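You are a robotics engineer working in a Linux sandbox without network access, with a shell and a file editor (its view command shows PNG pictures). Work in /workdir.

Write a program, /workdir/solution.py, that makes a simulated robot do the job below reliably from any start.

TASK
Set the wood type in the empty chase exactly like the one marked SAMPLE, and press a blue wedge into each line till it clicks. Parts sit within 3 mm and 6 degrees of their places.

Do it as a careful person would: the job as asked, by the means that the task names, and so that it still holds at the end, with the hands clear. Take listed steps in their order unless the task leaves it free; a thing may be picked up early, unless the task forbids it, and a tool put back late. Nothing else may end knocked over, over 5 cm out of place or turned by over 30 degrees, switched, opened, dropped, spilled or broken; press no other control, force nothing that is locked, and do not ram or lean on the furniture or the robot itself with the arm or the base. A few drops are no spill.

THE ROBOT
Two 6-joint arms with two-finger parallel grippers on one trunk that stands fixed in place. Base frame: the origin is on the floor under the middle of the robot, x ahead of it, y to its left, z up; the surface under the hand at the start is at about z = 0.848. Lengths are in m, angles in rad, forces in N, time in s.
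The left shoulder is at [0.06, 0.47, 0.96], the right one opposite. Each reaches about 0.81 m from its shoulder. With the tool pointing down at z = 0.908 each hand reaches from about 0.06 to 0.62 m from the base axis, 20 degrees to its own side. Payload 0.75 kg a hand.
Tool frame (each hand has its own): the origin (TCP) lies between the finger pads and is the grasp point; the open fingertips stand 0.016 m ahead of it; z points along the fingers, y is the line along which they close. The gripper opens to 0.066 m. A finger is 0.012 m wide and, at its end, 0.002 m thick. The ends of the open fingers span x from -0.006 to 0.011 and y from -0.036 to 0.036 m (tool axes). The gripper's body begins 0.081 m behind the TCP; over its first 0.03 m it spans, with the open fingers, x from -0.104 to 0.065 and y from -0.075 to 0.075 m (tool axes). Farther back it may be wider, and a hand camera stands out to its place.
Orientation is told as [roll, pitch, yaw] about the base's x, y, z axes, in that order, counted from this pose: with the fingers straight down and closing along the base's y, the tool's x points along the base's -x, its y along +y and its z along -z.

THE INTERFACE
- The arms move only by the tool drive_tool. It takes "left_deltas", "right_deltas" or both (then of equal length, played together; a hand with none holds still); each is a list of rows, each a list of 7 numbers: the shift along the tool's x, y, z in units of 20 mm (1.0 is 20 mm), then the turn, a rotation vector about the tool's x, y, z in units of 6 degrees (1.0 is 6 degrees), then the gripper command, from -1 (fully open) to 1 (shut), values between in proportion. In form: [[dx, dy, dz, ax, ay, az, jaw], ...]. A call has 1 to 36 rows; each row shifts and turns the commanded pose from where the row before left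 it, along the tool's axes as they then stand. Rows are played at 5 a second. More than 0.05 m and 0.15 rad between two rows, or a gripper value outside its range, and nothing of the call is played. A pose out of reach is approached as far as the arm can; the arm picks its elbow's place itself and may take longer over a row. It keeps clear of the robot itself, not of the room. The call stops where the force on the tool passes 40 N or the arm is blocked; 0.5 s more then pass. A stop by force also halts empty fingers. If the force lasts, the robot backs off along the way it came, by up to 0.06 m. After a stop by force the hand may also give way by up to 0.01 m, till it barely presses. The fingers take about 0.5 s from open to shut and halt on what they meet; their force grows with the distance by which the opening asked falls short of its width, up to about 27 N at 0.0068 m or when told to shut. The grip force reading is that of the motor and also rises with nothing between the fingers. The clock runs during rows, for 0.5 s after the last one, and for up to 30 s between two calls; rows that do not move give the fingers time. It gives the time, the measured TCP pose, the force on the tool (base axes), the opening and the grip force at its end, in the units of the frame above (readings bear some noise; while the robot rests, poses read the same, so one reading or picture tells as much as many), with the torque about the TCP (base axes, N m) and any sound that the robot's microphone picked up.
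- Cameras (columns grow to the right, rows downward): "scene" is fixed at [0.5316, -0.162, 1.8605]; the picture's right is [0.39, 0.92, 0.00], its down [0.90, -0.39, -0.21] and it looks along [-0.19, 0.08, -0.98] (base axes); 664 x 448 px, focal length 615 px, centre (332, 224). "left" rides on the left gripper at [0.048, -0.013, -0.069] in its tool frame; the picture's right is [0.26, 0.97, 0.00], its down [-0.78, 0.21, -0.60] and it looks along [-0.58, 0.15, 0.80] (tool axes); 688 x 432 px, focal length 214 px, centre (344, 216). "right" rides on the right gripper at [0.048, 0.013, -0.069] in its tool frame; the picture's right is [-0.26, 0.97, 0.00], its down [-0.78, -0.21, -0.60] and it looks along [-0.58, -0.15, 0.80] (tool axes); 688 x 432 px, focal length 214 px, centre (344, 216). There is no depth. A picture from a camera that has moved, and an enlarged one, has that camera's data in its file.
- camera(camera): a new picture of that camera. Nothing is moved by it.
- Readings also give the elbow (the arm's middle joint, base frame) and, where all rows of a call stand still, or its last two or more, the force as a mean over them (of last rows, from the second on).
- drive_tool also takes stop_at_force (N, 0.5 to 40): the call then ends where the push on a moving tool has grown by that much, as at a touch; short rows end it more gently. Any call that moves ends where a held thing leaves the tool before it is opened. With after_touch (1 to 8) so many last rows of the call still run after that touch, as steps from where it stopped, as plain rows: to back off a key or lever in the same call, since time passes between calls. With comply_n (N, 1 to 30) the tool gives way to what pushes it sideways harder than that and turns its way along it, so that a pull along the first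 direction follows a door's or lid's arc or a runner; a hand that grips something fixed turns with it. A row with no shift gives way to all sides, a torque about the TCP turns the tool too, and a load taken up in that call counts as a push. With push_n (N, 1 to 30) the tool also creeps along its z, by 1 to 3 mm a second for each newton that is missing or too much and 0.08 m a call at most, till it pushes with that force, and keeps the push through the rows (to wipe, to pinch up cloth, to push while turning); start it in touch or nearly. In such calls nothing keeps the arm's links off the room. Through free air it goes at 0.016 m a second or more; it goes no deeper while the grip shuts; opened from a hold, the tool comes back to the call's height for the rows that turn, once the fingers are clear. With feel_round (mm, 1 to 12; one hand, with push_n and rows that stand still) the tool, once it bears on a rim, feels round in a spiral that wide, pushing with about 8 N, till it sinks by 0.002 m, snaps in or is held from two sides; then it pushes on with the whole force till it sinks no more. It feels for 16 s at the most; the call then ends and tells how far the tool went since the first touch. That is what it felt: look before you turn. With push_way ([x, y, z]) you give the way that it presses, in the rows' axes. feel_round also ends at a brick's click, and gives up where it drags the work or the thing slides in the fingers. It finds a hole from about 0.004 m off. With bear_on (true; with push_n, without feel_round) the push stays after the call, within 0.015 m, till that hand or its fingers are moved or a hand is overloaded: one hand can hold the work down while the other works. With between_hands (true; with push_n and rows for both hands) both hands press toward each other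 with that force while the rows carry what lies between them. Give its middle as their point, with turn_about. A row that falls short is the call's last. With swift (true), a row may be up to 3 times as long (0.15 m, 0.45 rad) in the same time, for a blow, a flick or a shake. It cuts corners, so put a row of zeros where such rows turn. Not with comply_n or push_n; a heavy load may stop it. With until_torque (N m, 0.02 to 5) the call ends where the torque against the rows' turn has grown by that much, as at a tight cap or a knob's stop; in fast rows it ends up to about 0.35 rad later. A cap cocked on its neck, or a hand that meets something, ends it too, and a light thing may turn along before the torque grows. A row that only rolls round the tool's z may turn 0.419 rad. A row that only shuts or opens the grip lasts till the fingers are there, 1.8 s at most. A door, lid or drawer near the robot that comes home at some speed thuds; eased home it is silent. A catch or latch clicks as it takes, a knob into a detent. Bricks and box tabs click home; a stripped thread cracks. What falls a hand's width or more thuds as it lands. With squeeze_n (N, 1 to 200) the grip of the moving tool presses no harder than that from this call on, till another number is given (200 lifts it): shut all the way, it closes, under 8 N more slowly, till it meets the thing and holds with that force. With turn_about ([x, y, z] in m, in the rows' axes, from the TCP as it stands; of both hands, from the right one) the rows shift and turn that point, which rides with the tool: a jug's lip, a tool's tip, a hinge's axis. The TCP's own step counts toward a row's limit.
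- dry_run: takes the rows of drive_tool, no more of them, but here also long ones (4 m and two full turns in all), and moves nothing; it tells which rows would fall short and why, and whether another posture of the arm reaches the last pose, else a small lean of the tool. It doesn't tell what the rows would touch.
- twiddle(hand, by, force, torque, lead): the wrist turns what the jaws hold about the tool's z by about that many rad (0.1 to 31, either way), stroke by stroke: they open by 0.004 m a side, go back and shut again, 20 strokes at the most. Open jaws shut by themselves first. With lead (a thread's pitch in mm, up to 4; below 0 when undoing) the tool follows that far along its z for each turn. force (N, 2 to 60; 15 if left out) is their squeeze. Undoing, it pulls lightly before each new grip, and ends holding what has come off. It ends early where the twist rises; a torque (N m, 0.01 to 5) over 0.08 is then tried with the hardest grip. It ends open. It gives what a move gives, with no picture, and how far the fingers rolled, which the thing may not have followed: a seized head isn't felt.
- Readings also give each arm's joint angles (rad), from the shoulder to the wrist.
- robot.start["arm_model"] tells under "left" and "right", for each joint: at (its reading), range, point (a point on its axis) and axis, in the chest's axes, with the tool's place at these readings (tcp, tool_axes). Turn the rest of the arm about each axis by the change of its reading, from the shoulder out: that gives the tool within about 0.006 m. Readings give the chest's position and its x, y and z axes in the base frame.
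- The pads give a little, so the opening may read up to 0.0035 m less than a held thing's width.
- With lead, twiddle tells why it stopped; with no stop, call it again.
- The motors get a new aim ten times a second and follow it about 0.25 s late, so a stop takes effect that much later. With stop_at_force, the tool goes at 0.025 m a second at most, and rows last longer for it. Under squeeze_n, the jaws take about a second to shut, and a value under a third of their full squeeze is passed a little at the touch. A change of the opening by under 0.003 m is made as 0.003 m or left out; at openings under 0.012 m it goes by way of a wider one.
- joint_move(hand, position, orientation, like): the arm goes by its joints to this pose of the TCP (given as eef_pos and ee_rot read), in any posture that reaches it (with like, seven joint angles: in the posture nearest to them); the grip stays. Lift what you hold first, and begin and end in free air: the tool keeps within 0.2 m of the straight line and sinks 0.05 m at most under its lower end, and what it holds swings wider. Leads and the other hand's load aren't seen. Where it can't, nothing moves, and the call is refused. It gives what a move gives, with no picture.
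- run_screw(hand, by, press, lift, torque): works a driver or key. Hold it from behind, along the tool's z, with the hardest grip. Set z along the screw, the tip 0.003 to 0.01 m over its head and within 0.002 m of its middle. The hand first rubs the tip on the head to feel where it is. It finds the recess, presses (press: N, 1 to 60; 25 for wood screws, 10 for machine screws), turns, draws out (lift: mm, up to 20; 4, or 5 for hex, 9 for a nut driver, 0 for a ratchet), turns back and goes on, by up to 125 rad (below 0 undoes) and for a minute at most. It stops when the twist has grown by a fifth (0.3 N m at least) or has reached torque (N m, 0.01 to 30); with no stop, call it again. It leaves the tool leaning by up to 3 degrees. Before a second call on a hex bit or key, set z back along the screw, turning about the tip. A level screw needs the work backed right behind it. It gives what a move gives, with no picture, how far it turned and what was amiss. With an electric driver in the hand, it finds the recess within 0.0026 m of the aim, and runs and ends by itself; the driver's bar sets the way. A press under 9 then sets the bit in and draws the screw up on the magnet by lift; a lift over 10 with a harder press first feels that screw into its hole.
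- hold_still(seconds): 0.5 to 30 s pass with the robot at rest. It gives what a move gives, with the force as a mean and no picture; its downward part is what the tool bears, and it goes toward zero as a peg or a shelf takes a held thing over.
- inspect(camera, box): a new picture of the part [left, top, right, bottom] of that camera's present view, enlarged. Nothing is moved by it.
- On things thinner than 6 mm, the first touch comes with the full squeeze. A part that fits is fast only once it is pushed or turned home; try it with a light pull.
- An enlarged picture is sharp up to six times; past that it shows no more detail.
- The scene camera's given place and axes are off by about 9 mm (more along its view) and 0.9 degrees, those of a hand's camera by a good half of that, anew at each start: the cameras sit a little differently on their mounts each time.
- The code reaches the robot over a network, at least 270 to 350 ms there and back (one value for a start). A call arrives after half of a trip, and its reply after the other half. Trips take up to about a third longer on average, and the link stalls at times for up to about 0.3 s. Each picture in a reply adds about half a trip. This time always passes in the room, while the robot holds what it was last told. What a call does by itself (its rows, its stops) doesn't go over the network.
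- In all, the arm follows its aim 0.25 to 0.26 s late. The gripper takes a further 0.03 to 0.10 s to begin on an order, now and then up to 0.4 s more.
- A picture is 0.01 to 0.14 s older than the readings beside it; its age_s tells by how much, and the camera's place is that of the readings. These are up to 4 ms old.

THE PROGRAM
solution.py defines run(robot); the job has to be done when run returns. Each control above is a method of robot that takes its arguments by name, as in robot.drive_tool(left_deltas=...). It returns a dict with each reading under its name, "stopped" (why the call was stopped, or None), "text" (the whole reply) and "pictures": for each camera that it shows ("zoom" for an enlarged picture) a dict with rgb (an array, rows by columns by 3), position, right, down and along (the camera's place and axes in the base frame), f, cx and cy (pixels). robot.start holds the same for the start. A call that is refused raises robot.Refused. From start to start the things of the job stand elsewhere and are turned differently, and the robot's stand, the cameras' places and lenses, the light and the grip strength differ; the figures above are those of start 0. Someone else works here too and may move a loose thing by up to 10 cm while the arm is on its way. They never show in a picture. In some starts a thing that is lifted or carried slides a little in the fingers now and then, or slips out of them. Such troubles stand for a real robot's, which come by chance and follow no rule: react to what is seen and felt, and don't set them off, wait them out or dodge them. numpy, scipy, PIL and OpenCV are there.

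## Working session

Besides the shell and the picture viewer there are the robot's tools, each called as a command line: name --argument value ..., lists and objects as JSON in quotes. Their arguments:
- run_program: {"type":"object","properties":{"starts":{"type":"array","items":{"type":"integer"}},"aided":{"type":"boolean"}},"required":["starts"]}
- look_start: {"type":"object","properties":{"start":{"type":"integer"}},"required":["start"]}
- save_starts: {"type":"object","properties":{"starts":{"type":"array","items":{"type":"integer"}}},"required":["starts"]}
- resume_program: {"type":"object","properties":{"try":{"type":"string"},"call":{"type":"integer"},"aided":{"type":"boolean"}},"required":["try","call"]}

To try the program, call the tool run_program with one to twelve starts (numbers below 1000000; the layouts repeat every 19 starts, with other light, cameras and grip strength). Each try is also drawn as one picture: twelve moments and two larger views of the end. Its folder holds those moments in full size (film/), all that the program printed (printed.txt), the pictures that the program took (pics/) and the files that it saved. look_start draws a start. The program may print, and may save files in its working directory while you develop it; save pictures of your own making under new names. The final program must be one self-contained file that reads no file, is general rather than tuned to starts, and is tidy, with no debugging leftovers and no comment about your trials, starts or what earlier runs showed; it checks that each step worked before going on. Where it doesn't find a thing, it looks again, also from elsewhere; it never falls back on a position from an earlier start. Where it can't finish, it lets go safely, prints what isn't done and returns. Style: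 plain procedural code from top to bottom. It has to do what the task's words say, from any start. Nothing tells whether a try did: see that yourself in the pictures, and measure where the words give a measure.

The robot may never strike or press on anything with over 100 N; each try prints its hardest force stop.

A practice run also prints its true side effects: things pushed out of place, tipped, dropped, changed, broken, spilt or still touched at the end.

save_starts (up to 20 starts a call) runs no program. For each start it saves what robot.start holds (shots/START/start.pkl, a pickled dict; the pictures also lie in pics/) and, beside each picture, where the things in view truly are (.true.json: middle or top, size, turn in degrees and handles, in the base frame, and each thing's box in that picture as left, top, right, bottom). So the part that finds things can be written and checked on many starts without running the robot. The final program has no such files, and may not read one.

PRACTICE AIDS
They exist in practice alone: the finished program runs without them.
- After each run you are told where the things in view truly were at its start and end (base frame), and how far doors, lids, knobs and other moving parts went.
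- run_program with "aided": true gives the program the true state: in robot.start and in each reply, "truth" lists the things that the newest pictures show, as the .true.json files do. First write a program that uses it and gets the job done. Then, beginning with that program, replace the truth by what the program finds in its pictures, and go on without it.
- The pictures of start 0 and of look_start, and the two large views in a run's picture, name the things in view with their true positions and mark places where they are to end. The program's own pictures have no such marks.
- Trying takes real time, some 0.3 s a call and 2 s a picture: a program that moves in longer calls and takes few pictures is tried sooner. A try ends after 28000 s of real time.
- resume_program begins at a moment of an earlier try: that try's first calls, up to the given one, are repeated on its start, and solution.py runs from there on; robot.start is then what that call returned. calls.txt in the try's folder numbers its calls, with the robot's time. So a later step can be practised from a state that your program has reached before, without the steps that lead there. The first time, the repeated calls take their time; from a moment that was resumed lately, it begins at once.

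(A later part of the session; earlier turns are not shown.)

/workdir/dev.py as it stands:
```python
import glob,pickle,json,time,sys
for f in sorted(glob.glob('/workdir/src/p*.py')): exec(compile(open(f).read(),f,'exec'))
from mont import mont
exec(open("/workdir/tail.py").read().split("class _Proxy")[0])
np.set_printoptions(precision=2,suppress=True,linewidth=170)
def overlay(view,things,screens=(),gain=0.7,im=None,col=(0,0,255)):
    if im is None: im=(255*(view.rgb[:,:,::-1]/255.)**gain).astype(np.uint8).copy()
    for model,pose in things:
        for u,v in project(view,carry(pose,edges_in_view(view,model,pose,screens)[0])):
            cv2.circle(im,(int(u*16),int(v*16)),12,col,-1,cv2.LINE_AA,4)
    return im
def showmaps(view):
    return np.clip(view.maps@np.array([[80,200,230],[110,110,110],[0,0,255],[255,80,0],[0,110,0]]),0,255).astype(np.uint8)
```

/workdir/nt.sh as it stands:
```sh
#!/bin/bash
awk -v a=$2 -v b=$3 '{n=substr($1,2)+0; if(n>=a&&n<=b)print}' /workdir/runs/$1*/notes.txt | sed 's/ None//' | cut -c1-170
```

```bash
cd /workdir && cat src/p3_arm.py src/p4_work.py
```

```text
# ---------------------------------------------------------------- the arms

def new_arm(start, hand):
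    """What is known of an arm: its aim, its friction, its camera's mount and its reading errors."""
    aim = frame(Rotation.from_euler("xyz", start[hand + "_ee_rot"]).as_matrix() @ DOWN, start[hand + "_eef_pos"])
    doubt = spread_of(0.008, 0.008, 0.008, 0.015, 0.015, 0.015, 0.014, 0.014, 0.012, 0.015,
                      0.003, 0.003, 0.003, 0.04, 0.04, 0.04)
    return SimpleNamespace(aim=aim, opening=0.066, mount=inverse(aim) @ view_of(start["pictures"][hand]).pose,
                           lag=np.zeros((6, 10)), lag_doubt=np.tile(np.eye(10), (6, 1, 1)),
                           errors=np.zeros(16), doubt=doubt, drift=0.004 * doubt, calibrated=False, load=None, grasp=None)


def read_joints(job, hand):
    rotation = Rotation.from_euler("xyz", job.reading[hand + "_ee_rot"]).as_matrix() @ DOWN
    return joints_for(hand, frame(rotation, job.reading[hand + "_eef_pos"]))


def true_tool(hand, errors, q):
    """The tool pose for read joints, given the errors of the joints, the scene frame and the tool."""
    return shift(*errors[6:9]) @ turn("z", errors[9]) @ forward(hand, q + errors[:6]) @ from_twist(errors[10:])


def joints_to_read(job, hand, tools):
    errors = job.arms[hand].errors
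    scene = shift(*errors[6:9]) @ turn("z", errors[9])
    return joints_for(hand, inverse(scene) @ tools @ inverse(from_twist(errors[10:]))) - errors[:6]


def tool_now(job, hand):
    return true_tool(hand, job.arms[hand].errors, read_joints(job, hand))


def play(job, hand, aims):
    """Send a series of aims to an arm, listening for a click and minding its load."""
    arm, rows = job.arms[hand], []
    for aim in aims:
        twist = to_twist(inverse(arm.aim) @ aim)
        count = int(max(np.linalg.norm(twist[:3]) / 0.045, np.linalg.norm(twist[3:]) / 0.14)) + 1
        for part in [arm.aim @ from_twist(twist * k / count) for k in range(1, count + 1)]:
            row = to_twist(inverse(arm.aim) @ part) / np.repeat([0.02, np.radians(6)], 3)
            rows.append([float(value) for value in row] + [float(1 - arm.opening / 0.033)])
            arm.aim = part
    for first in range(0, len(rows), 36):
        job.reading = job.robot.drive_tool(**{hand + "_deltas": rows[first:first + 36]})
        job.clicked |= "click" in job.reading["text"] or "snap" in job.reading["text"]
        stopped = job.reading["stopped"] or ("out of reach" in job.reading["text"] and "a pose is out of reach")
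        if stopped:
            arm.aim = forward(hand, read_joints(job, hand))
        dropped = arm.load is not None and job.reading[hand + "_width"] < 0.006
        if dropped:
            arm.load = None
        require(not dropped, "a part slipped out of the fingers")
        require(not stopped, stopped)


def set_jaws(job, hand, opening):
    job.arms[hand].opening = opening
    play(job, hand, [job.arms[hand].aim] * 2)
    return job.reading[hand + "_width"]


def lag_of(job, hand, q, way):
    """How far each joint stays behind its aim when it goes that way, and the terms this is learnt from."""
    reach = np.linalg.norm((forward(hand, q)[:3, 3] - shoulder(hand))[:2]) - 0.5
    posture = 0.008 * (q - [0.0, 0.5, 1.3, 0.0, 1.1, 0.0])
    terms = np.array([[0.008, 0.05 * reach, 0.004 * sign, 0.02 * sign * reach, *posture] for sign in way])
    return way * FRICTION + np.sum(terms * job.arms[hand].lag, axis=1), terms


def learn_lag(arm, terms, way, short):
    for j in np.flatnonzero(way):
        spread = arm.lag_doubt[j] @ terms[j]
        gain = spread / (terms[j] @ spread + 0.004 ** 2)
        arm.lag[j] += gain * np.clip(short[j], -0.02, 0.02)
        arm.lag_doubt[j] -= np.outer(gain, spread)
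        arm.lag_doubt[j, 0, 0] += 0.02


def move(job, hand, goals, step=0.03, press=None):
    """Go through tool poses on straight lines, leading each joint by its lag.

    A move that may touch something is given press, the force with which it is to bear down.
    After any other, what is left over corrects the lag.
    """
    arm, q = job.arms[hand], read_joints(job, hand)
    aim = np.clip(joints_for(hand, arm.aim), *np.sort([q + lag_of(job, hand, q, np.full(6, sign))[0] for sign in (-1, 1)], axis=0))
    way, start, aims = np.zeros(6), tool_now(job, hand), []
    for goal in goals:
        first, last = joints_to_read(job, hand, start), joints_to_read(job, hand, goal)
        levers = np.array([forward(hand, last)[2, 3] - forward(hand, last + nudge)[2, 3] for nudge in 1e-5 * np.eye(6)]) / 1e-5
        count = int(max(np.linalg.norm(goal[:3, 3] - start[:3, 3]) / step, np.abs(last - first).max() / (4 * max(step, 0.008)))) + 1
        for share in np.arange(1, count + 1) / count:
            tool = true_tool(hand, arm.errors, first + share * (last - first))
            tool[:3, 3] = start[:3, 3] + share * (goal[:3, 3] - start[:3, 3])
            target = joints_to_read(job, hand, tool) + (press or 0.0) * levers / STIFFNESS
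            moving = np.abs(target - q) > 0.001
            way[moving], q[moving] = np.sign(target - q)[moving], target[moving]
            aim[way != 0] = (q + lag_of(job, hand, q, way)[0])[way != 0]
            aims.append(forward(hand, np.clip(aim, *JOINT_LIMITS)))
        start = goal
    play(job, hand, aims + aims[-1:])
    if press is None:
        learn_lag(arm, lag_of(job, hand, q, way)[1], way, q - read_joints(job, hand))


def settle(job, hand, goal, within=0.0015, tries=4):
    """Repeat small corrections till the fingertips are at the goal. The height counts for less."""
    for attempt in range(tries + 1):
        tool = tool_now(job, hand)
        miss = np.linalg.norm((carry(tool, PAD) - carry(goal, PAD)) * [1, 1, 0.6])
        if attempt == tries or max(miss, np.linalg.norm(to_twist(inverse(goal) @ tool)[3:]) / 9) < within:
            break
        move(job, hand, [goal], 0.01)
    require(miss < 0.005, "the hand did not get to its place")


def raised(pose, height):
    return shift(0, 0, height) @ pose


def tool_over(point, heading, tilt):
    """The tool with its pads at a point, its camera toward heading and its fingers tilted that way."""
    return shift(*point) @ turn("z", heading + np.pi) @ frame(DOWN) @ turn("y", tilt) @ shift(*-PAD)


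def travel(job, hand, goals):
    """Go up, across above everything that stands in the work area, and down to the goal."""
    here, level = tool_now(job, hand), job.table + 0.075
    way = [raised(pose, max(0.0, level - pose[2, 3])) for pose in (here, goals[0])]
    move(job, hand, way + goals)


def park(job, hand):
    point, heading = ((0.30, 0.58, 1.02), -1.57) if hand == "left" else ((0.12, -0.22, 1.02), 2.2)
    goal = tool_over(point, heading, 0.0)
    if np.linalg.norm(goal[:3, 3] - tool_now(job, hand)[:3, 3]) > 0.04:
        move(job, hand, [raised(tool_now(job, hand), max(0.0, 0.97 - tool_now(job, hand)[2, 3])), goal], 0.04)


def hand_view(job, hand, point=None, span=None):
    tool = tool_now(job, hand)
    camera = tool @ job.arms[hand].mount
    view = take_view(job, hand, camera, point, span)
    view.pose, view.tool, view.opening = camera, tool, job.reading[hand + "_width"]
    return view


def guess_mounts(views, mount):
    """A few places round the given one from which the fingertips' outline would fall on edges."""
    across_view = np.arange(-0.018, 0.0181, 0.0012)
    offsets = np.stack(np.meshgrid(across_view, across_view, 1.8 * across_view), axis=-1).reshape(-1, 3) @ mount[:3, :3].T
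    score = -20 * np.sum(offsets ** 2, axis=1)
    for view in views:
        view.pose = mount
        points, ways = finger_model(view.opening)[::2].transpose(1, 0, 2)
        across = unit(project(view, points + 1e-4 * ways) - project(view, points))[:, ::-1] * [-1, 1]
        tones, pixels = cv2.GaussianBlur(view.tones, (0, 0), 2.0), project(view, points - offsets[:, None])
        rise = sample(tones, pixels - 4 * across) - sample(tones, pixels + 4 * across)
        score += np.maximum(np.tanh(0.7 * rise.max(axis=2)), -0.5 * np.tanh(rise.min(axis=2))).mean(axis=1)
    guesses = []
    for _ in range(4):
        guesses.append(shift(*offsets[score.argmax()]) @ mount)
        score[np.linalg.norm(offsets - offsets[score.argmax()], axis=1) < 0.003] = -np.inf
    return guesses


def fit_mount(views, mount, fitted):
    """Draw a guess of the camera's pose on the hand onto the fingertips. Also gives the share of outline found."""
    stiffness = np.linalg.inv(spread_of(0.006, 0.006, 0.009, 0.003, 0.003, 0.003))
    for reach in (8, 6, 4, 3, 2):
        gaps, found = [], []
        for view in views:
            view.pose = fitted
            points, ways = finger_model(view.opening).transpose(1, 0, 2)
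            pixels, across, clear = find_edges(view, points, ways, reach)
            moved = [carry(fitted @ from_twist(-nudge) @ inverse(fitted), points)
                     for nudge in np.vstack([np.zeros(6), 1e-5 * np.eye(6)])]
            gaps.append(np.sum((project(view, moved) - pixels) * across, axis=2))
            found.append(clear)
        step, share = robust_step(np.hstack(gaps), np.hstack(found), reach, stiffness, to_twist(inverse(mount) @ fitted))
        fitted = fitted @ from_twist(step)
    return fitted, share


def calibrate(job, hand):
    """Find where the hand's camera sits by looking at the fingertips over the table."""
    arm, views, fits = job.arms[hand], [], [(None, 0.0)]
    for k in range(7):
        arm.opening = (0.064, 0.046)[k % 2]
        point = (0.42 + 0.03 * job.setbacks, SIDE[hand] * (0.42 - 0.05 * k), 1.03)
        move(job, hand, [tool_over(point, -SIDE[hand] * np.pi / 2, 0.3)], 0.04)
        set_jaws(job, hand, arm.opening)
        views.append(hand_view(job, hand, carry(tool_now(job, hand), [0.003, 0, 0]), 0.09))
        if k > 0:
            fits += [fit_mount(views[-2:], arm.mount, guess) for guess in guess_mounts(views[-2:], arm.mount)]
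        mount, share = max(fits, key=lambda fit: fit[1])
        if share > 0.95:
            break
    note("mount", hand, to_twist(inverse(arm.mount) @ mount) * 1e3, share)
    require(share > 0.8, "a hand camera does not show its fingertips")
    arm.mount, arm.calibrated = mount, True


def apparent_doubt(job, hand, pose):
    """How a thing's apparent pose depends on the arm's errors, and the covariance of that pose."""
    arm, q = job.arms[hand], read_joints(job, hand)
    believed = inverse(pose) @ true_tool(hand, arm.errors, q)
    slopes = np.array([to_twist(believed @ inverse(true_tool(hand, arm.errors + nudge, q)) @ pose)
                       for nudge in 1e-5 * np.eye(len(arm.errors))]).T / 1e-5
    return slopes, slopes @ arm.doubt @ slopes.T + spread_of(0.0015, 0.0015, 0.0015, 0.012, 0.012, 0.02)


def sight(job, hand, model, pose, beside):
    """Measure a thing's pose with the hand's camera and learn the arm's errors from it.

    While those are little known, the things beside it help.
    """
    arm = job.arms[hand]
    slopes, usual = apparent_doubt(job, hand, pose)
    blur = np.sqrt(np.trace(usual[:3, :3]) / 3)
    view = hand_view(job, hand, middle_of(model, pose), model.size.max() + 0.04 + 10 * blur + 0.02 * job.setbacks)
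    beside = [thing for thing in beside if distance(thing[1], pose) < 0.13]
    held = [(arm.load, view.tool @ inverse(arm.grasp))] if arm.load else []
    rough = blur > 0.006 and model is not job.frame
    astray = usual + spread_about(frame(pose[:3, :3].T, model.middle), 0.004, 0.004, 0.008, 0.15, 0.15, 0.15)
    doubts = [usual] if rough or model is job.frame else [astray] * 2 if is_stray(job, (model, pose)) else [usual, astray]
    seen = pose
    for doubt in doubts:
        start = seen if doubt is doubts[0] else pose
        seen = fit_colours(view, start, doubt, [(model, start)] + (beside if rough else []), held)
        screens = held + [(other, seen @ inverse(pose) @ place if doubt is usual else place) for other, place in beside]
        if rough:
            found = likeness(view, model, seen, screens) > 0.77
            doubt = doubt + spread_of(0.002, 0.002, 0.003, 0.03, 0.03, 0.01)
            fit = likeness(view, model, seen, screens)
        else:
            seen, fit = locate(view, model, [pose, seen], doubt, screens)
            found = fit > 0.77 and (model is job.frame or is_there(job, view, model, seen, screens))
        note("sight" if doubt is usual else "ASTRAY", hand, model.size[0] * 1e3, "blur", blur * 1e3, to_twist(inverse(pose) @ seen) * 1e3, fit, view=(view, model, seen, screens))
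        if found:
            break
    else:
        arm.doubt = arm.doubt + 15 * arm.drift
    require(found, "a thing is not where it was last seen")
    gain = arm.doubt @ slopes.T @ np.linalg.inv(doubt)
    arm.errors += gain @ to_twist(inverse(pose) @ seen)
    arm.doubt = arm.doubt - gain @ slopes @ arm.doubt + arm.drift
    return tool_now(job, hand) @ inverse(view.tool) @ seen


def sight_held(job, hand):
    """Measure how the load sits in the fingers. False if the picture doesn't tell."""
    arm = job.arms[hand]
    model, pad = arm.load, arm.grasp @ shift(*PAD)
    closing = np.round(pad[:3, 1])
    pad[:3, :3] = cv2.Rodrigues(np.cross(pad[:3, 1], closing))[0] @ pad[:3, :3]
    pad[:3, 3] -= closing * np.dot(closing, pad[:3, 3] - model.middle)
    pose = tool_now(job, hand) @ shift(*PAD) @ inverse(pad)
    view = hand_view(job, hand, middle_of(model, pose), 0.075)
    seen, fit = pose, 0.0
    for slack, swing in [(1, 0.0)] + [(3, swing) for swing in (0.0, 0.7, -0.7, 1.4, -1.4)]:
        if not swing or fit < 0.8:
            start = pose @ pad @ turn("y", swing) @ inverse(pad)
            doubt = spread_about(pad, 0.002 * slack, 0.0004, 0.002 * slack, 0.005, 0.04 * slack ** 2, 0.008)
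            other, better = locate(view, model, [start, fit_colours(view, start, doubt, [(model, start)])], doubt)
            if better > fit + 0.04:
                seen, fit = other, better
    note("held", hand, model.size[0] * 1e3, to_twist(inverse(pad) @ inverse(pose) @ seen @ pad) * 1e3, fit, view=(view, model, seen, ()))
    if fit > 0.72:
        arm.grasp = inverse(seen) @ view.tool
    return fit > 0.72


# ---------------------------------------------------------------- planning

def strain(job, hand, tools):
    """How unwelcome tool poses are to an arm; infinite where it can't take them."""
    q = joints_to_read(job, hand, tools)
    cost = 2 * ramp(q[..., 2], 0.95, 0.5) ** 2 + ramp(np.abs(q[..., 5]), 2.7, 2.95) ** 2
    able = (q[..., 2] > 0.5) & (np.abs(q[..., 5]) < 2.95) & (q[..., 1] < 1.17) & (q[..., 4] < 2.0) & (q[..., 4] > 0.3)
    lowest = (tools[..., 2, :3] @ HAND_CORNERS.T).min(axis=-1) + tools[..., 2, 3]
    return np.where(able & (np.abs(q[..., 3]) < 2.0) & (lowest > job.table + 0.033), cost, np.inf)


def eased(job, hand, tool, most):
    """The nearest pose to this one that the arm can take, tipped about the line between the pads."""
    angles = sorted(np.linspace(-most, most, 21), key=abs)
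    tools = np.array([tool @ shift(*PAD) @ turn("y", angle) @ shift(*-PAD) for angle in angles])
    able = np.isfinite(strain(job, hand, tools))
    require(able.any(), "the hand can't take the pose that a part needs")
    return tools[able.argmax()]


def whim(job, count):
    """Chance costs that grow with the setbacks, so that what failed is tried in another way."""
    return job.dice.random(count) * max(job.setbacks - 1, 0)


def grasps_of(job, model, up=(0, 0, 1)):
    """Ways to hold a part from above, that being up in its frame: tool poses in that frame, widths and costs."""
    axes = np.roll(np.eye(3), np.argmax(np.abs(up)) + 1, axis=0)
    axes[:, 1:] *= np.sign(axes[:, 2] @ up)
    size = np.abs(model.size @ axes)
    above = size[2] / 2 - 0.004 if axes[2, 2] > 0.5 else 0.003
    choices = [(quarter, tilt) for quarter in range(4) for tilt in np.radians(np.arange(-45, 36, 5))]
    tools = frame(axes, model.middle) @ [tool_over((0, 0, above), quarter * np.pi / 2, tilt) for quarter, tilt in choices]
    quarters, tilts = np.array(choices).T
    costs = ((tilts - 0.26) / 0.35) ** 2 + 0.3 * (quarters % 2) + whim(job, len(tools))
    return tools, np.where(quarters % 2, size[0], size[1]), costs


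def setting_cost(tools):
    """A part goes into its line only when it is held across that line."""
    return np.where(np.abs(tools[:, 1, 1]) > 0.9, 1.0 * (tools[:, 0, 0] > 0), np.inf)


def crowding(job, part, tools, widths):
    """How nearly the fingers, opened round a part, would meet other things; infinite where they would."""
    tip = np.array([(x, side * out, z) for side in (-1, 1)
                    for x, out, z in ((0, 0.001, 0.014), (0.01, 0.001, 0.014), (-0.003, 0.007, 0.002), (0.013, 0.007, 0.002),
                                      (0, -0.003, 0.014), (0.01, -0.003, 0.014))])
    sides = np.repeat([(0, -1, 0), (0, 1, 0)], len(tip) // 2, axis=0)
    tools = part[1] @ tools
    points = (tip + sides * (widths[:, None, None] / 2 + 0.007)) @ tools[:, :3, :3].transpose(0, 2, 1) + tools[:, None, :3, 3]
    others = [other for other in near(middle_of(*part), solids(job), 0.05) if other is not part]
    room = clearance(points, others).min(axis=-1)
    return np.where(room > -0.002, 4 * ramp(room, 0.008, -0.002) ** 2, np.inf)


def plan_move(job, part, goals, goal_costs, final=False):
    """The cheapest way to take a part to one of the goals. A final move ends in the chase."""
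    model, pose = part
    tools, widths, costs = grasps_of(job, model, pose[2, :3])
    costs = costs + crowding(job, part, tools, widths) + (setting_cost(tools) if final else 0.0)
    plans = [SimpleNamespace(cost=np.inf)]
    goals, goal_costs = goals[np.isfinite(goal_costs)], goal_costs[np.isfinite(goal_costs)]
    for hand in SIDE:
        taking = costs + strain(job, hand, pose @ tools)
        for k in np.flatnonzero(np.isfinite(taking) & (len(goals) > 0)):
            total = taking[k] + strain(job, hand, goals @ tools[k]) + goal_costs
            plans.append(SimpleNamespace(cost=total.min(), hand=hand, part=part, grasp=tools[k], width=widths[k],
                                         goal=goals[total.argmin()], final=final))
    return cheapest(plans)


def cheapest(plans):
    return min(plans, key=lambda plan: plan.cost, default=SimpleNamespace(cost=np.inf))


def tray_spots(job):
    yaws = [turn("z", yaw) for yaw in job.upright + np.radians(np.arange(0, 360, 15))]
    return (np.array([shift(*point) for point in job.floor])[:, None] @ yaws).reshape(-1, 4, 4)


def room_cost(job, spots, others):
    """How tight it is at spots on the tray; infinite where a part and the open fingers don't fit."""
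    if not others:
        return np.zeros(len(spots))
    room = np.linalg.norm(spots[:, None, :2, 3] - [middle_of(*other)[:2] for other in others], axis=2).min(axis=1)
    room -= 0.006 * np.abs(np.sin(2 * (np.arctan2(spots[:, 1, 0], spots[:, 0, 0]) - job.upright)))
    return np.where(room > 0.047, ramp(room, 0.058, 0.047) ** 2, np.inf)


def onward_cost(job, model, spots, goal):
    """What it would cost to set a part from each of the spots."""
    tools, _, costs = grasps_of(job, model)
    onward = np.full(len(spots), np.inf)
    for hand in SIDE:
        there = costs + setting_cost(tools) + strain(job, hand, goal @ tools)
        for k in np.flatnonzero(np.isfinite(there) & (there < there.min() + 6)):
            onward = np.minimum(onward, there[k] + strain(job, hand, spots @ tools[k]))
    return onward


def others_than(job, part):
    return [other for other in job.loose if other is not part]


def plan_way_clear(job, part, place):
    """Move the loose part nearest to a place, other than this one, to a free spot."""
    blocker = min(others_than(job, part), key=lambda other: distance(other[1], place))
    spots = tray_spots(job)
    return plan_move(job, blocker, spots, room_cost(job, spots, job.loose + [(part[0], place)]))


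def plan_step(job, slot):
    """The next move toward filling a slot: straight there, by way of a better spot, or making room."""
    goal, spots, plans = job.chase @ slot.place, tray_spots(job), []
    onward = onward_cost(job, slot.model, spots, goal)
    for part in job.loose:
        if part[0] is not slot.model or is_stray(job, part):
            continue
        others = others_than(job, part)
        plans.append(plan_move(job, part, goal[None], np.zeros(1), True))
        if plans[-1].cost < 1.5:
            continue
        plans.append(plan_move(job, part, spots, onward + room_cost(job, spots, others) + 1.0))
        ideal = plan_move(job, part, spots, onward + 4.0)
        if others and ideal.cost <= plans[-1].cost:
            plans.append(plan_way_clear(job, part, ideal.goal if np.isfinite(ideal.cost) else part[1]))
            plans[-1].cost = min(ideal.cost, 100.0) if np.isfinite(plans[-1].cost) else np.inf
    return cheapest(plans)


def resting_places(job, model, others):
    """Poses on the tray, upright or not, in which a part may be let go of, and how good they are."""
    spots = job.dice.permutation(tray_spots(job))
    room = room_cost(job, spots, others)
    spots, room = spots[np.isfinite(room)][:500], room[np.isfinite(room)][:500]
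    places, costs = [], []
    for axis in "xy":
        for quarter in range(4):
            for lean in (0.0, 0.1, -0.1, 0.22, -0.22):
                pose = turn(axis, quarter * np.pi / 2 + lean) @ shift(*-model.middle)
                places.append(spots @ raised(pose, -carry(pose, model.skin[:, 0])[:, 2].min()))
                faces_away = places[-1][:, 0, 2] * (quarter % 2)
                costs.append(2 * room + 25 * min(quarter, 4 - quarter) + 10 * abs(lean) + 3 * faces_away)
    return np.concatenate(places), np.concatenate(costs)


def plan_tidying(job):
    """The move that takes the topmost stray part that can be taken to the tray, righting it as far as it goes."""
    strays = sorted((part for part in job.loose if is_stray(job, part)), key=lambda part: -middle_of(*part)[2])
    for part in strays:
        plan = plan_move(job, part, *resting_places(job, part[0], others_than(job, part)))
        if np.isfinite(plan.cost):
            return plan
    return cheapest(plan_way_clear(job, part, part[1]) for part in strays
                    if near(middle_of(*part), others_than(job, part), 0.03))


def plan_put_back(job, hand):
    """A free place on the tray for the part that a hand is left holding, else where it came from."""
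    arm = job.arms[hand]
    places, costs = resting_places(job, arm.load, job.loose)
    costs = costs + strain(job, hand, places @ arm.grasp) + whim(job, len(costs))
    return places[costs.argmin()] if np.isfinite(costs).any() else arm.taken_at @ inverse(arm.grasp)


def plan_press(job, slot):
    """The hand that is to press a wedge, and its pose in the chase's frame."""
    tools, _, costs = grasps_of(job, slot.model)
    for tool in tools:
        corner = FINGERTIP - [0.004 * np.sign(np.round(tool[2, 0], 2)), 0, 0]
        tool[:3, 3] += [0.0015 * slot.way, 0, WEDGE_HEIGHT] - carry(tool, corner)
    tools = slot.place @ tools
    totals = {hand: costs + strain(job, hand, job.chase @ tools) for hand in SIDE}
    hand = min(SIDE, key=lambda hand: totals[hand].min())
    require(np.isfinite(totals[hand].min()), "a wedge is out of reach")
    return hand, tools[totals[hand].argmin()]
```

```bash
cd /workdir && cat src/p5_hand.py tail.py sm.py showfit.py an.py
```

```text
# ---------------------------------------------------------------- handling the parts

def approach(job, hand, model, pose, tool, beside):
    """Come down over a thing, looking at it, to a little above a tool pose in its frame. Gives its pose."""
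    height = 0.03 + max(depth_of(model, pose, pose @ tool), 0.004)
    for attempt in range(4):
        blur = np.sqrt(np.trace(apparent_doubt(job, hand, tool_now(job, hand))[1][:3, :3]) / 3)
        (move if attempt else travel)(job, hand, [raised(pose @ tool, height if blur < 0.008 else 0.12)])
        seen = sight(job, hand, model, pose, beside)
        if blur < 0.006:
            break
    require(blur < 0.006, "the hand's place stays unclear")
    return seen


def depth_of(model, pose, tool):
    """How far the pads lie below the top of a thing."""
    return carry(pose, model.corners)[:, 2].max() - carry(tool, PAD)[2]


def let_go(job, hand):
    job.arms[hand].load = None
    set_jaws(job, hand, min(job.reading[hand + "_width"] + 0.013, 0.066))
    move(job, hand, [raised(tool_now(job, hand), 0.035)], 0.012)


def pick(job, hand, part, grasp, width):
    """Take a loose part and measure how it sits in the fingers."""
    arm, others = job.arms[hand], others_than(job, part)
    arm.opening = width + 0.015
    seen = approach(job, hand, *part, grasp, others + parts_set(job, job.chase))
    goal = arm.taken_at = eased(job, hand, seen @ grasp, 0.3)
    settle(job, hand, raised(goal, 0.014 + depth_of(part[0], seen, goal)), 0.002)
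    move(job, hand, [goal], 0.008)
    settle(job, hand, goal, 0.0018, 3)
    note("at grasp", to_twist(inverse(goal) @ tool_now(job, hand)) * 1e3)
    arm.grasp, job.loose = inverse(seen) @ tool_now(job, hand), others
    gripped = abs(set_jaws(job, hand, 0.0) + 0.001 - width) < 0.004
    note("shut", job.reading[hand + "_width"] * 1e3, width * 1e3, job.reading[hand + "_gripper_force"])
    if not gripped:
        let_go(job, hand)
    require(gripped, "the fingers missed a part")
    arm.load = part[0]
    move(job, hand, [raised(goal, 0.04)], 0.015)
    sight_held(job, hand)


def put_down(job, hand, spot):
    """Lower the load onto a spot till it bears, and release it."""
    arm = job.arms[hand]
    planned = arm.grasp
    travel(job, hand, [raised(spot @ planned, 0.035)])
    sight_held(job, hand)
    goal = spot @ arm.grasp
    if np.isfinite(strain(job, hand, spot @ planned)):
        goal = eased(job, hand, goal, 0.2)
    lowest = [carry(pose, arm.load.skin[:, 0])[:, 2].min() for pose in (spot, goal @ inverse(arm.grasp))]
    goal = raised(goal, lowest[0] - lowest[1])
    move(job, hand, [raised(goal, 0.008)], 0.01)
    for depth in (0.003, 0.007, 0.011):
        move(job, hand, [raised(goal, -depth)], 0.005, press=0.0)
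        note("put", depth * 1e3, to_twist(inverse(spot) @ tool_now(job, hand) @ inverse(arm.grasp)) * 1e3, job.reading[hand + "_contact_force"])
        height = tool_now(job, hand)[2, 3] - goal[2, 3]
        if height > 0.002 - depth:
            break
    require(height < 0.014, "something lies where a part was to be put")
    job.last_put = spot
    let_go(job, hand)


def seat(job, hand, slot, chase):
    """Tip the load in against one wall of its line, level it, close it up and lower it. True if it went in."""
    arm, place = job.arms[hand], chase @ slot.place
    wall = np.sign(carry(inverse(place), shoulder(hand))[1])
    edge, grasp = shift(0, wall * BODY / 2, 0), inverse(place) @ eased(job, hand, place @ arm.grasp, 0.08)

    def at(along, across, height, roll=0.0):
        tipped = edge @ turn("x", -wall * roll) @ inverse(edge)
        return place @ shift(slot.way * along, wall * across, height) @ tipped @ grasp

    def offset():
        note("seat", to_twist(inverse(place) @ tool_now(job, hand) @ inverse(arm.grasp)) * 1e3 * [slot.way, wall, 1, 1, 1, 1], job.reading[hand + "_contact_force"])
        return (inverse(place) @ tool_now(job, hand) @ inverse(arm.grasp))[:3, 3] * [slot.way, wall, 1]

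    entry, lead = (0.0, 0.0) if slot.model.colour == BLUE else (0.008, 0.003)
    move(job, hand, [at(0.008, -0.003, 0.014, 0.14)], 0.008)
    settle(job, hand, at(entry, -0.003, 0.014, 0.14))
    move(job, hand, [at(entry, -0.003, 0.002, 0.14)], 0.003, press=0.0)
    move(job, hand, [at(entry, -0.002, 0.001, 0.14), at(entry, 0.002, 0.001, 0.13)], 0.002, press=0.0)
    move(job, hand, [at(entry, 0.002, 0.001, 0.1), at(entry, 0.0005, 0.001)], 0.002, press=0.0)
    _, across, height = offset()
    if height > 0.006 or abs(across) > 0.003:
        return False
    move(job, hand, [at(-lead, 0.0, 0.0015), at(-lead, 0.0, -0.002)], 0.003, press=0.0)
    for more in (0.003, 0.006):
        along, _, height = offset()
        if along < 0.001 and height < 0.002:
            break
        move(job, hand, [at(-lead - more * (along > 0.001), 0.0, -0.002 - more * (height > 0.002))], 0.003, press=0.0)
    return True


def set_part(job, hand, slot):
    """Carry the load to the chase and leave it in its slot."""
    arm = job.arms[hand]
    entry = slot.place @ shift(slot.way * 0.008, 0, 0)
    for _ in range(3):
        tool = inverse(job.chase) @ eased(job, hand, job.chase @ entry @ arm.grasp, 0.15)
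        chase = approach(job, hand, job.frame, job.chase, tool, parts_set(job, job.chase))
        require(sight_held(job, hand), "a part sits badly in the fingers")
        slot.filled = seat(job, hand, slot, chase)
        if slot.filled:
            break
        note("RETRY")
        move(job, hand, [raised(tool_now(job, hand), 0.03)], 0.008)
    require(slot.filled, "a part did not go into its line")
    job.last_put = job.chase @ slot.place
    let_go(job, hand)


def press_wedge(job, slot):
    """Press on a wedge with the shut fingertips, harder and harder, till it clicks."""
    hand, tool = plan_press(job, slot)
    job.arms[hand].opening = 0.04
    goal = approach(job, hand, job.frame, job.chase, tool, parts_set(job, job.chase)) @ tool
    set_jaws(job, hand, 0.0)
    settle(job, hand, raised(goal, 0.008))
    for force in range(0, 30, 2):
        move(job, hand, [raised(goal, -0.001)], 0.003, press=force)
        miss = carry(tool_now(job, hand), FINGERTIP) - carry(goal, FINGERTIP)
        note("press", force, miss * 1e3, job.reading[hand + "_contact_force"])
        if job.clicked or np.linalg.norm(miss) > 0.008 or np.linalg.norm(job.reading[hand + "_contact_force"]) > 36:
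            break
    move(job, hand, [raised(tool_now(job, hand), 0.03)], 0.008)
    require(job.clicked, "a wedge did not click")


def put_loads_back(job):
    """Put down what the hands still hold. True if there was anything."""
    laden = [hand for hand in SIDE if job.arms[hand].load]
    for hand in laden:
        put_down(job, hand, plan_put_back(job, hand))
    return bool(laden)


def look_round(job):
    """Search for the missing parts from another side, with the cameras on the hands."""
    for hand, middle in (("left", job.tray), ("right", np.r_[job.chase[:2, 3], job.tray[2]])):
        if missing(job):
            travel(job, hand, [tool_over((0.36, 0.24 * SIDE[hand], job.table + 0.2), -0.7 * SIDE[hand], 0.6)])
            lumps = find_lumps(hand_view(job, hand), middle, job.loose + parts_set(job, job.chase))
            points = [point for point, _ in lumps if not in_chase(job.sample, point)]
            examine(job, points[:8], lambda point: hand_view(job, hand, point, 0.1))
            park(job, hand)


def take_step(job, slot):
    """Do the next thing that brings a slot nearer to being done."""
    if put_loads_back(job):
        return
    if missing(job) and job.setbacks:
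        look_round(job)
    plan = plan_tidying(job)
    if np.isinf(plan.cost) and slot.filled:
        return press_wedge(job, slot)
    if np.isinf(plan.cost):
        plan = plan_step(job, slot)
    require(np.isfinite(plan.cost), "the next part is out of sight or out of reach")
    note("STEP", plan.hand, plan.part[0].size[0] * 1e3, plan.part[1][:2, 3] * 1e3, plan.goal[:2, 3] * 1e3, "cost", plan.cost, "tilt", np.degrees(np.arcsin(np.array([plan.part[1] @ plan.grasp, plan.goal @ plan.grasp])[:, 2, 0])), plan.final, plan.part[1][2, :3], plan.goal[2, :3])
    pick(job, plan.hand, plan.part, plan.grasp, plan.width)
    return set_part(job, plan.hand, slot) if plan.final else put_down(job, plan.hand, plan.goal)


def open_slots(job):
    """The slots that still need work: all the type first, then the wedges."""
    return ([slot for line in job.lines for slot in line[:-1] if not slot.filled]
            + [line[-1] for line in job.lines if not line[-1].locked])


def run(robot):
    job = SimpleNamespace(robot=robot, reading=robot.start, clicked=False, frame=chase_model(), table=0.85,
                          lines=[], loose=[], last_put=np.eye(4), setbacks=0, dice=np.random.default_rng(0),
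                          scene_pose=view_of(robot.start["pictures"]["scene"]).pose,
                          arms={hand: new_arm(robot.start, hand) for hand in SIDE})
    job = restore(job)
    for _ in range(120):
        slot, job.clicked = None, False
        try:
            for hand in SIDE:
                if not job.arms[hand].calibrated:
                    calibrate(job, hand)
                park(job, hand)
            if not job.lines:
                read_sample(job)
            checkpoint(job)
            survey(job)
            if not open_slots(job):
                note("DONE")
                break
            slot = open_slots(job)[0]
            take_step(job, slot)
            job.setbacks *= not slot.filled
        except (RuntimeError, robot.Refused) as trouble:
            note("SETBACK", str(trouble)[:80])
            job.setbacks += 1
        if job.clicked and slot and slot.filled and slot.model.colour == BLUE:
            slot.locked = True
        if job.setbacks > 7:
            break


# ---- development harness
import pickle as _pk, time as _time, traceback as _tb
_N=[0]
def _fmt(a):
    if isinstance(a,np.ndarray): return '['+' '.join('%.1f'%x for x in a.ravel())+']'
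    if isinstance(a,(float,np.floating)): return '%.2f'%a
    if isinstance(a,(list,tuple)): return '('+' '.join(_fmt(x) for x in a)+')'
    return str(a)
def note(*a,view=None):
    print('#%d'%_N[0],*[_fmt(x) for x in a],flush=True,file=_N[2] if _N[2:] else None)
    if view is not None and _N[1:]:
        v,m,p,s=view
        _pk.dump((_N[0],a[0],v.pose,v.tool,v.opening,(m.size[0],m.kind is m) if m.colour!=DARK else None,p,[(x.corners,y) for x,y in s]),_N[1]);_N[1].flush()
_RESUME=None
def checkpoint(job):
    d=dict(vars(job));d.pop('before');r=d.pop('robot');d['pics']={c:dict(p,rgb=np.zeros(p['rgb'].shape[:2]+(0,))) for c,p in r.start['pictures'].items()}
    import zlib;open('job%d.z'%_N[0],'wb').write(zlib.compress(_pk.dumps(d)))
def restore(job):
    if _RESUME is None: return job
    import zlib,base64
    d=_pk.loads(zlib.decompress(base64.b85decode(_RESUME)));job.robot.start=dict(job.robot.start,pictures=d.pop('pics'))
    vars(job).update(d);job.before=scene_view(job);job.before.maps=job.before.maps*0;return job
class _Proxy:
    def __init__(s,r):
        s.r=r;s.start=r.start;s.Refused=r.Refused;s.f=open('log.pkl','wb');s.dump('start',{},r.start);_N.append(open('fits.pkl','wb'));_N.append(open('notes.txt','w'))
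    def dump(s,n,k,r):
        r=dict(r);r['pictures']={c:{a:b for a,b in p.items() if a!='rgb'} for c,p in r.get('pictures',{}).items()}
        _pk.dump((n,k,r),s.f);s.f.flush()
    def __getattr__(s,n):
        def f(**k):
            _N[0]+=1
            r=getattr(s.r,n)(**k);s.dump(n,k,r)
            if n not in('camera','inspect'):
                odd=[l for l in r['text'].split('\n') if not l.startswith(('t:','left_','right_','chest','left joints allow','right joints allow')) and 'stops so far' not in l and l.strip()]
                if odd or r['stopped']: note('!!',r['stopped'],odd)
            return r
        return f
_run=run
def run(robot):
    try: _run(_Proxy(robot))
    finally: note('cpu',_time.process_time())
import sys,glob,re,numpy as np
np.set_printoptions(precision=1,suppress=True,linewidth=170)
S={}
for f in sorted(glob.glob('/workdir/runs/'+sys.argv[1]+'*/notes.txt')):
    L=open(f).read().split('\n');print('==',f.split('/')[3],'steps',sum('STEP' in l for l in L),'snap at',[' '.join(L[i+1].split()[1:3]+L[i+1].split()[-1:]) for i,l in enumerate(L) if 'snap' in l],L[-2])
    for l in L:
        w=l.split()
        if len(w)<2: continue
        m=re.search(r'\[(.*?)\]',l)
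        if m and w[1] in('seat','check','at','put','held','press'): S.setdefault(w[1],[]).append([float(x) for x in m.group(1).split()])
        bad=w[1] in('sight','held') and float(w[-1])<0.79
        if w[1]=='held' and (np.abs(S['held'][-1][:3]).max()>3.5 or abs(S['held'][-1][4])>100): bad=True
        if bad or (w[1]=='!!' and 'snap' not in l) or w[1].isupper() and w[1] not in('STEP','RESULT'): print('  ',l[:220 if w[1]=='!!' else 130])
if len(sys.argv)>2:
  for k,v in S.items():
    v=np.array(v);print(k.ljust(7),len(v),'mean',v.mean(0)[:3],'sd',v.std(0),'min',v.min(0)[:3],'max',v.max(0)[:3])
exec(open('/workdir/dev.py').read())
import os
_M={}
def stream(fn):
    out=[]
    with open(fn,'rb') as f:
        while True:
            try: out.append(pickle.load(f))
            except Exception: return out
import zlib
def load_job(run,n=None):
    fs=sorted(glob.glob('/workdir/runs/%s/job*.z'%run),key=lambda f:int(f.split('job')[-1][:-2]))
    f=fs[0] if n is None else max((f for f in fs if int(f.split('job')[-1][:-2])<=n),key=lambda f:int(f.split('job')[-1][:-2]))
    return SimpleNamespace(**pickle.loads(zlib.decompress(open(f,'rb').read())))
def load_view(run,n):
    if run not in _M:
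        calls=[k for k,r in enumerate(stream(run+'/log.pkl')) if r[0] in('camera','inspect')]
        files=sorted((f for f in glob.glob(run+'/pics/*.png') if not os.path.basename(f).startswith('000')),key=lambda f:int(os.path.basename(f).split('_')[0]))
        _M[run]=dict(zip(calls[::-1],files[::-1]))
    fn=_M[run][n]
    j=json.load(open(fn[:-4]+'.json'));j=dict(j);j['rgb']=cv2.imread(fn)[:,:,::-1].copy()
    return view_of(j)
def fit_view(run,rec):
    n,tag,pose,tool,opening,m,p,s=rec
    if isinstance(m,tuple):
        if run+'k' not in _M: _M[run+'k']=load_job(run.split('/')[-1]).kinds
        k=[k for k in _M[run+'k'] if k.size[0]==m[0]][0];m=k if m[1] else k.faceless
    v=load_view(run,n);v.pose,v.tool,v.opening=pose,tool,opening
    return v,(m or CH),p,[(SimpleNamespace(corners=c),q) for c,q in s]
CH=chase_model()
if __name__=='__main__':
    run=glob.glob('/workdir/runs/'+sys.argv[1]+'*')[0];ns=[int(a) for a in sys.argv[2:]]
    ims=[]
    recs={r[0]:r for r in stream(run+'/fits.pkl')}
    os.system('rm -f /workdir/v/f.png');pc=[k for k,r in enumerate(stream(run+'/log.pkl')) if r[0] in('camera','inspect')]
    for n in ns:
        n=min(pc,key=lambda k:abs(k-n))
        if n in recs:
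            v,m,p,s=fit_view(run,recs[n]);im=overlay(v,[(m,p)],s)
        else: im=overlay(load_view(run,n),[])
        im=cv2.resize(im,(688,432));cv2.putText(im,str(n),(5,22),0,0.8,(255,255,0),2);ims.append(im)
    c=1 if len(ims)==1 else 2 if len(ims)<=4 else 3
    while len(ims)%c: ims.append(ims[0]*0)
    out=np.vstack([np.hstack(ims[i:i+c]) for i in range(0,len(ims),c)])
    if c==3: out=cv2.resize(out,None,fx=0.7,fy=0.7,interpolation=cv2.INTER_AREA)
    cv2.imwrite('/workdir/v/f.png',out)
import sys
exec(open('/workdir/showfit.py').read().split("if __name__")[0])
def jac(hand,q):
    T=forward(hand,q);J=[]
    for d in 1e-6*np.eye(6):
        t=to_twist(inverse(T)@forward(hand,q+d))/1e-6;J.append(np.r_[T[:3,:3]@t[:3],T[:3,:3]@t[3:]])
    return np.array(J).T
def pose_of(r,h): return frame(Rotation.from_euler("xyz", r[h+"_ee_rot"]).as_matrix()@DOWN,r[h+"_eef_pos"])
def track(run,h):
    L=stream(glob.glob('/workdir/runs/'+run+'*')[0]+'/log.pkl');aim=pose_of(L[0][2],h);out=[]
    for n,(name,k,r) in enumerate(L):
        if h+'_deltas' in k:
            for row in k[h+'_deltas']: aim=aim@from_twist(np.array(row[:6])*np.repeat([0.02,np.radians(6)],3))
            q=joints_for(h,pose_of(r,h));qa=joints_for(h,aim)
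            out.append(SimpleNamespace(n=n,q=q,qa=qa,aim=aim,r=r,k=k,tau=jac(h,q).T@np.r_[r[h+'_contact_force'],r[h+'_torque']]))
    return out
class Fake:
    """scene camera replayed from the stored pictures of one stretch of calls without motion"""
    def __init__(s,run,n=None):
        run=glob.glob('/workdir/runs/'+run)[0];L=stream(run+'/log.pkl')
        sc=[k for k,r in enumerate(L) if r[1].get('camera')=='scene']
        n=sc[0] if n is None else min(sc,key=lambda k:abs(k-n))
        while n-1 in sc: n-=1
        ks=[]
        while n in sc: ks.append(n);n+=1
        s.views=sorted([load_view(run,k) for k in ks],key=lambda v:v.f)
        s.start=L[0][2];s.p=s.start['pictures']['scene'];s.p['rgb']=cv2.imread(run+'/pics/000_scene.png')[:,:,::-1];s.last=[]
    def inspect(s,camera,box):
        _N[0]+=1
        H,W=s.p['rgb'].shape[:2];z=W/(box[2]-box[0]);p=dict(s.p);p['f']*=z;p['cx']=(p['cx']-box[0])*z;p['cy']=(p['cy']-box[1])*z
        im=np.zeros((H,W,3),np.uint8)
        for v in sorted(s.views,key=lambda v:min(v.f,p['f']*0.97)-1e-3*v.f):
            k=p['f']/v.f;M=np.array([[k,0,p['cx']-.5-k*v.centre[0]],[0,k,p['cy']-.5-k*v.centre[1]]])
            src=v.rgb if k>0.8 else cv2.GaussianBlur(v.rgb,(0,0),0.5/k)
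            m=cv2.warpAffine(np.ones(v.rgb.shape[:2],np.float32),M,(W,H))>0.99
            im[m]=cv2.warpAffine(src,M,(W,H),flags=cv2.INTER_CUBIC,borderMode=cv2.BORDER_REPLICATE)[m]
        p['rgb']=im;s.last.append(p);return {'pictures':{'zoom':p,'scene':p}}
    def camera(s,camera): return s.inspect(camera,[0,0,*s.p['rgb'].shape[1::-1]])
```

```bash
cd /workdir && ./nt.sh 019_start8 120 380 | grep -E "STEP|identify|SETBACK|INJECT|held|!!" | cut -c1-170 | head -70
```

```text
#122 held right 29.09 [-0.3 -0.0 -0.1 -0.1 22.4 3.5] 0.89
#136 STEP right 31.12 [334.9 111.8] [520.5 -208.9] cost 0.79 tilt [30.0 30.0] True [-0.0 -0.0 1.0] [0.0 -0.0 1.0]
#143 held right 31.12 [0.1 0.1 0.2 -2.6 28.0 5.5] 0.96
#144 INJECT 31.12 [378.8 31.1 928.5]
#146 SETBACK a part slipped out of the fingers
#151 identify 31.12 [372.7 42.5 871.7] 31.86 [0.0 1.0 -0.0] [74.8 97.9]
#151 STEP right 31.12 [372.7 42.5] [348.3 68.6] cost 4.70 tilt [35.2 -49.3] False [0.0 1.0 -0.0] [0.0 0.1 1.0]
#162 held right 31.12 [-3.7 -0.3 6.4 -0.7 -25.1 1.3] 0.92
#164 held right 31.12 [2.0 -0.4 -5.1 0.2 13.2 0.6] 0.89
#173 identify 31.12 [347.3 71.8 876.8] 95.14 [0.0 -0.0 -1.0] [77.6 98.8]
#173 STEP left 31.12 [347.3 71.8] [345.5 98.8] cost 24.04 tilt [34.1 -49.3] False [0.0 -0.0 -1.0] [1.0 0.0 -0.1]
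#180 held left 31.12 [0.1 0.0 0.5 0.2 27.4 -1.2] 0.95
#183 held left 31.12 [-1.4 1.0 3.8 0.2 11.0 -0.4] 0.96
#195 identify 31.12 [331.6 96.1 872.2] -63.28 [-1.0 -0.0 0.0] [70.9 98.9]
#195 STEP left 31.12 [331.6 96.1] [347.8 68.6] cost 2.30 tilt [34.6 -49.3] False [-1.0 -0.0 0.0] [-0.1 0.0 1.0]
#203 held left 31.12 [1.1 -0.2 0.4 -1.5 -9.2 2.5] 0.95
#205 held left 31.12 [-0.1 -0.1 0.2 -1.0 -4.5 2.0] 0.87
#214 identify 31.12 [351.5 73.4 876.8] -140.44 [-0.0 0.0 -1.0] [77.3 99.0]
#214 STEP left 31.12 [351.5 73.4] [345.4 98.9] cost 24.04 tilt [34.8 -49.3] False [-0.0 0.0 -1.0] [-1.0 0.0 -0.1]
#222 held left 31.12 [0.7 0.0 0.6 1.0 21.3 -4.0] 0.96
#224 held left 31.12 [-1.2 1.0 3.4 -0.3 -27.2 -3.3] 0.95
#236 identify 31.12 [332.8 96.7 872.2] -64.28 [-1.0 -0.0 0.0] [69.5 99.3]
#236 STEP left 31.12 [332.8 96.7] [337.4 77.4] cost 2.30 tilt [34.7 -49.3] False [-1.0 -0.0 0.0] [-0.1 0.0 1.0]
#244 held left 31.12 [0.7 -0.1 1.1 -1.7 0.0 4.7] 0.94
#246 held left 31.12 [-0.1 -0.1 0.1 -1.1 -3.3 3.8] 0.86
#255 identify 31.12 [341.1 80.9 876.8] -126.42 [-0.0 0.0 -1.0] [76.4 98.7]
#255 STEP left 31.12 [341.1 80.9] [346.0 98.8] cost 24.04 tilt [34.7 -49.3] False [-0.0 0.0 -1.0] [-1.0 0.0 -0.1]
#262 held left 31.12 [0.2 0.0 0.9 -0.0 9.6 -1.2] 0.95
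#264 held left 31.12 [-2.3 1.0 6.2 1.7 -28.0 -10.1] 0.96
#276 identify 31.12 [334.1 96.1 872.2] -64.12 [-1.0 -0.0 0.0] [71.6 99.1]
#276 STEP left 31.12 [334.1 96.1] [337.7 87.1] cost 2.30 tilt [34.6 -49.3] False [-1.0 -0.0 0.0] [-0.1 0.0 1.0]
#283 held left 31.12 [-0.3 -0.2 2.0 -1.8 -23.5 4.6] 0.94
#285 held left 31.12 [-0.1 -0.1 0.2 -2.2 -6.2 4.6] 0.95
#296 identify 31.12 [339.0 86.0 876.8] -171.37 [0.0 0.0 -1.0] [77.4 99.0]
#296 STEP left 31.12 [339.0 86.0] [346.7 89.1] cost 24.04 tilt [35.3 -49.3] False [0.0 0.0 -1.0] [-1.0 0.0 -0.1]
#305 held left 31.12 [0.4 0.0 0.9 -1.7 -16.8 1.8] 0.99
#307 held left 31.12 [-1.1 1.0 3.3 -0.7 5.8 3.7] 0.95
#319 identify 31.12 [333.1 86.6 872.2] -57.32 [-1.0 -0.0 0.0] [68.6 98.8]
#319 STEP left 31.12 [333.1 86.6] [337.2 77.3] cost 2.30 tilt [34.6 -49.3] False [-1.0 -0.0 0.0] [-0.1 0.0 1.0]
#328 held left 31.12 [-0.1 -0.3 1.7 -3.0 -21.1 5.6] 0.95
#330 held left 31.12 [-0.1 -0.3 0.1 -2.8 -5.7 6.0] 0.86
#339 identify 31.12 [339.8 83.4 876.8] -138.46 [-0.0 0.0 -1.0] [77.2 98.9]
#339 STEP left 31.12 [339.8 83.4] [346.6 88.7] cost 24.04 tilt [34.8 -49.3] False [-0.0 0.0 -1.0] [-1.0 0.0 -0.1]
#346 held left 31.12 [0.5 -0.0 1.6 1.1 47.5 -4.6] 0.96
#348 held left 31.12 [-2.6 0.9 5.2 0.2 -66.1 -3.7] 0.98
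#360 identify 31.12 [336.5 87.3 871.9] 96.62 [-0.0 1.0 0.0] [71.7 98.4]
#360 STEP left 31.12 [336.5 87.3] [348.8 70.2] cost 2.00 tilt [34.5 -49.3] False [-0.0 1.0 0.0] [0.0 0.1 1.0]
#362 SETBACK a thing is not where it was last seen
#367 identify 31.12 [412.2 68.8 872.4] -56.92 [-1.0 0.0 -0.0] [69.2 98.9]
#367 STEP left 31.12 [412.2 68.8] [347.6 69.8] cost 2.45 tilt [35.4 -49.3] False [-1.0 0.0 -0.0] [-0.1 0.0 1.0]
#377 held left 31.12 [-0.9 0.1 0.0 2.3 28.4 -3.2] 0.97
#379 held left 31.12 [-0.4 0.1 0.1 1.6 -37.3 -4.1] 0.94
```

```bash
cd /workdir && ./nt.sh 019_start8 173 214 | cut -c1-150; python3 showfit.py 019_start8 151 183 195 197 203 205
```

```text
#173 identify 31.12 [347.3 71.8 876.8] 95.14 [0.0 -0.0 -1.0] [77.6 98.8]
#173 survey 17 missing 0
#173 STEP left 31.12 [347.3 71.8] [345.5 98.8] cost 24.04 tilt [34.1 -49.3] False [0.0 -0.0 -1.0] [1.0 0.0 -0.1]
#175 ASTRAY left 31.12 blur 3.00 [3.3 -0.5 -2.0 -15.6 4.4 8.5] 1.00
#177 at grasp [1.2 0.3 0.1 -1.7 2.6 2.0]
#178 shut 28.80 30.00 32.40
#180 held left 31.12 [0.1 0.0 0.5 0.2 27.4 -1.2] 0.95
#183 held left 31.12 [-1.4 1.0 3.8 0.2 11.0 -0.4] 0.96
#185 put 3.00 [-3.8 1.1 0.2 1.7 -2.6 0.3] (4.60 -3.30 4.20)
#186 put 7.00 [-6.8 1.0 1.3 0.9 5.4 -0.4] (-16.90 13.10 1.40)
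#187 put 11.00 [-8.4 0.6 1.4 0.9 4.5 3.4] (-8.90 8.90 7.90)
#193 chase [469.0 -200.6 852.5] -94.36 1.00
#193 check [0.4 0.3 0.0 0.0 0.0 4.4] 27.20 0.97
#193 check [-0.3 0.7 0.0 -0.0 -0.0 3.0] 29.09 0.97
#195 identify 31.12 [331.6 96.1 872.2] -63.28 [-1.0 -0.0 0.0] [70.9 98.9]
#195 survey 17 missing 0
#195 STEP left 31.12 [331.6 96.1] [347.8 68.6] cost 2.30 tilt [34.6 -49.3] False [-1.0 -0.0 0.0] [-0.1 0.0 1.0]
#197 ASTRAY left 31.12 blur 4.61 [2.1 3.3 -0.7 6.2 -21.3 12.8] 0.95
#200 at grasp [0.1 -0.6 -1.4 3.0 -6.9 2.0]
#201 shut 28.80 30.00 31.90
#203 held left 31.12 [1.1 -0.2 0.4 -1.5 -9.2 2.5] 0.95
#205 held left 31.12 [-0.1 -0.1 0.2 -1.0 -4.5 2.0] 0.87
#207 put 3.00 [0.1 -0.3 1.8 -3.2 -5.3 0.5] (-0.10 -2.70 8.40)
#212 chase [469.0 -200.6 852.5] -94.36 1.00
#212 check [0.3 0.3 -0.0 0.0 -0.0 -9.9] 27.20 0.97
#212 check [-0.3 0.7 -0.0 -0.0 -0.0 4.5] 29.09 0.97
#214 identify 31.12 [351.5 73.4 876.8] -140.44 [-0.0 0.0 -1.0] [77.3 99.0]
#214 survey 17 missing 0
#214 STEP left 31.12 [351.5 73.4] [345.4 98.9] cost 24.04 tilt [34.8 -49.3] False [-0.0 0.0 -1.0] [-1.0 0.0 -0.1]
```

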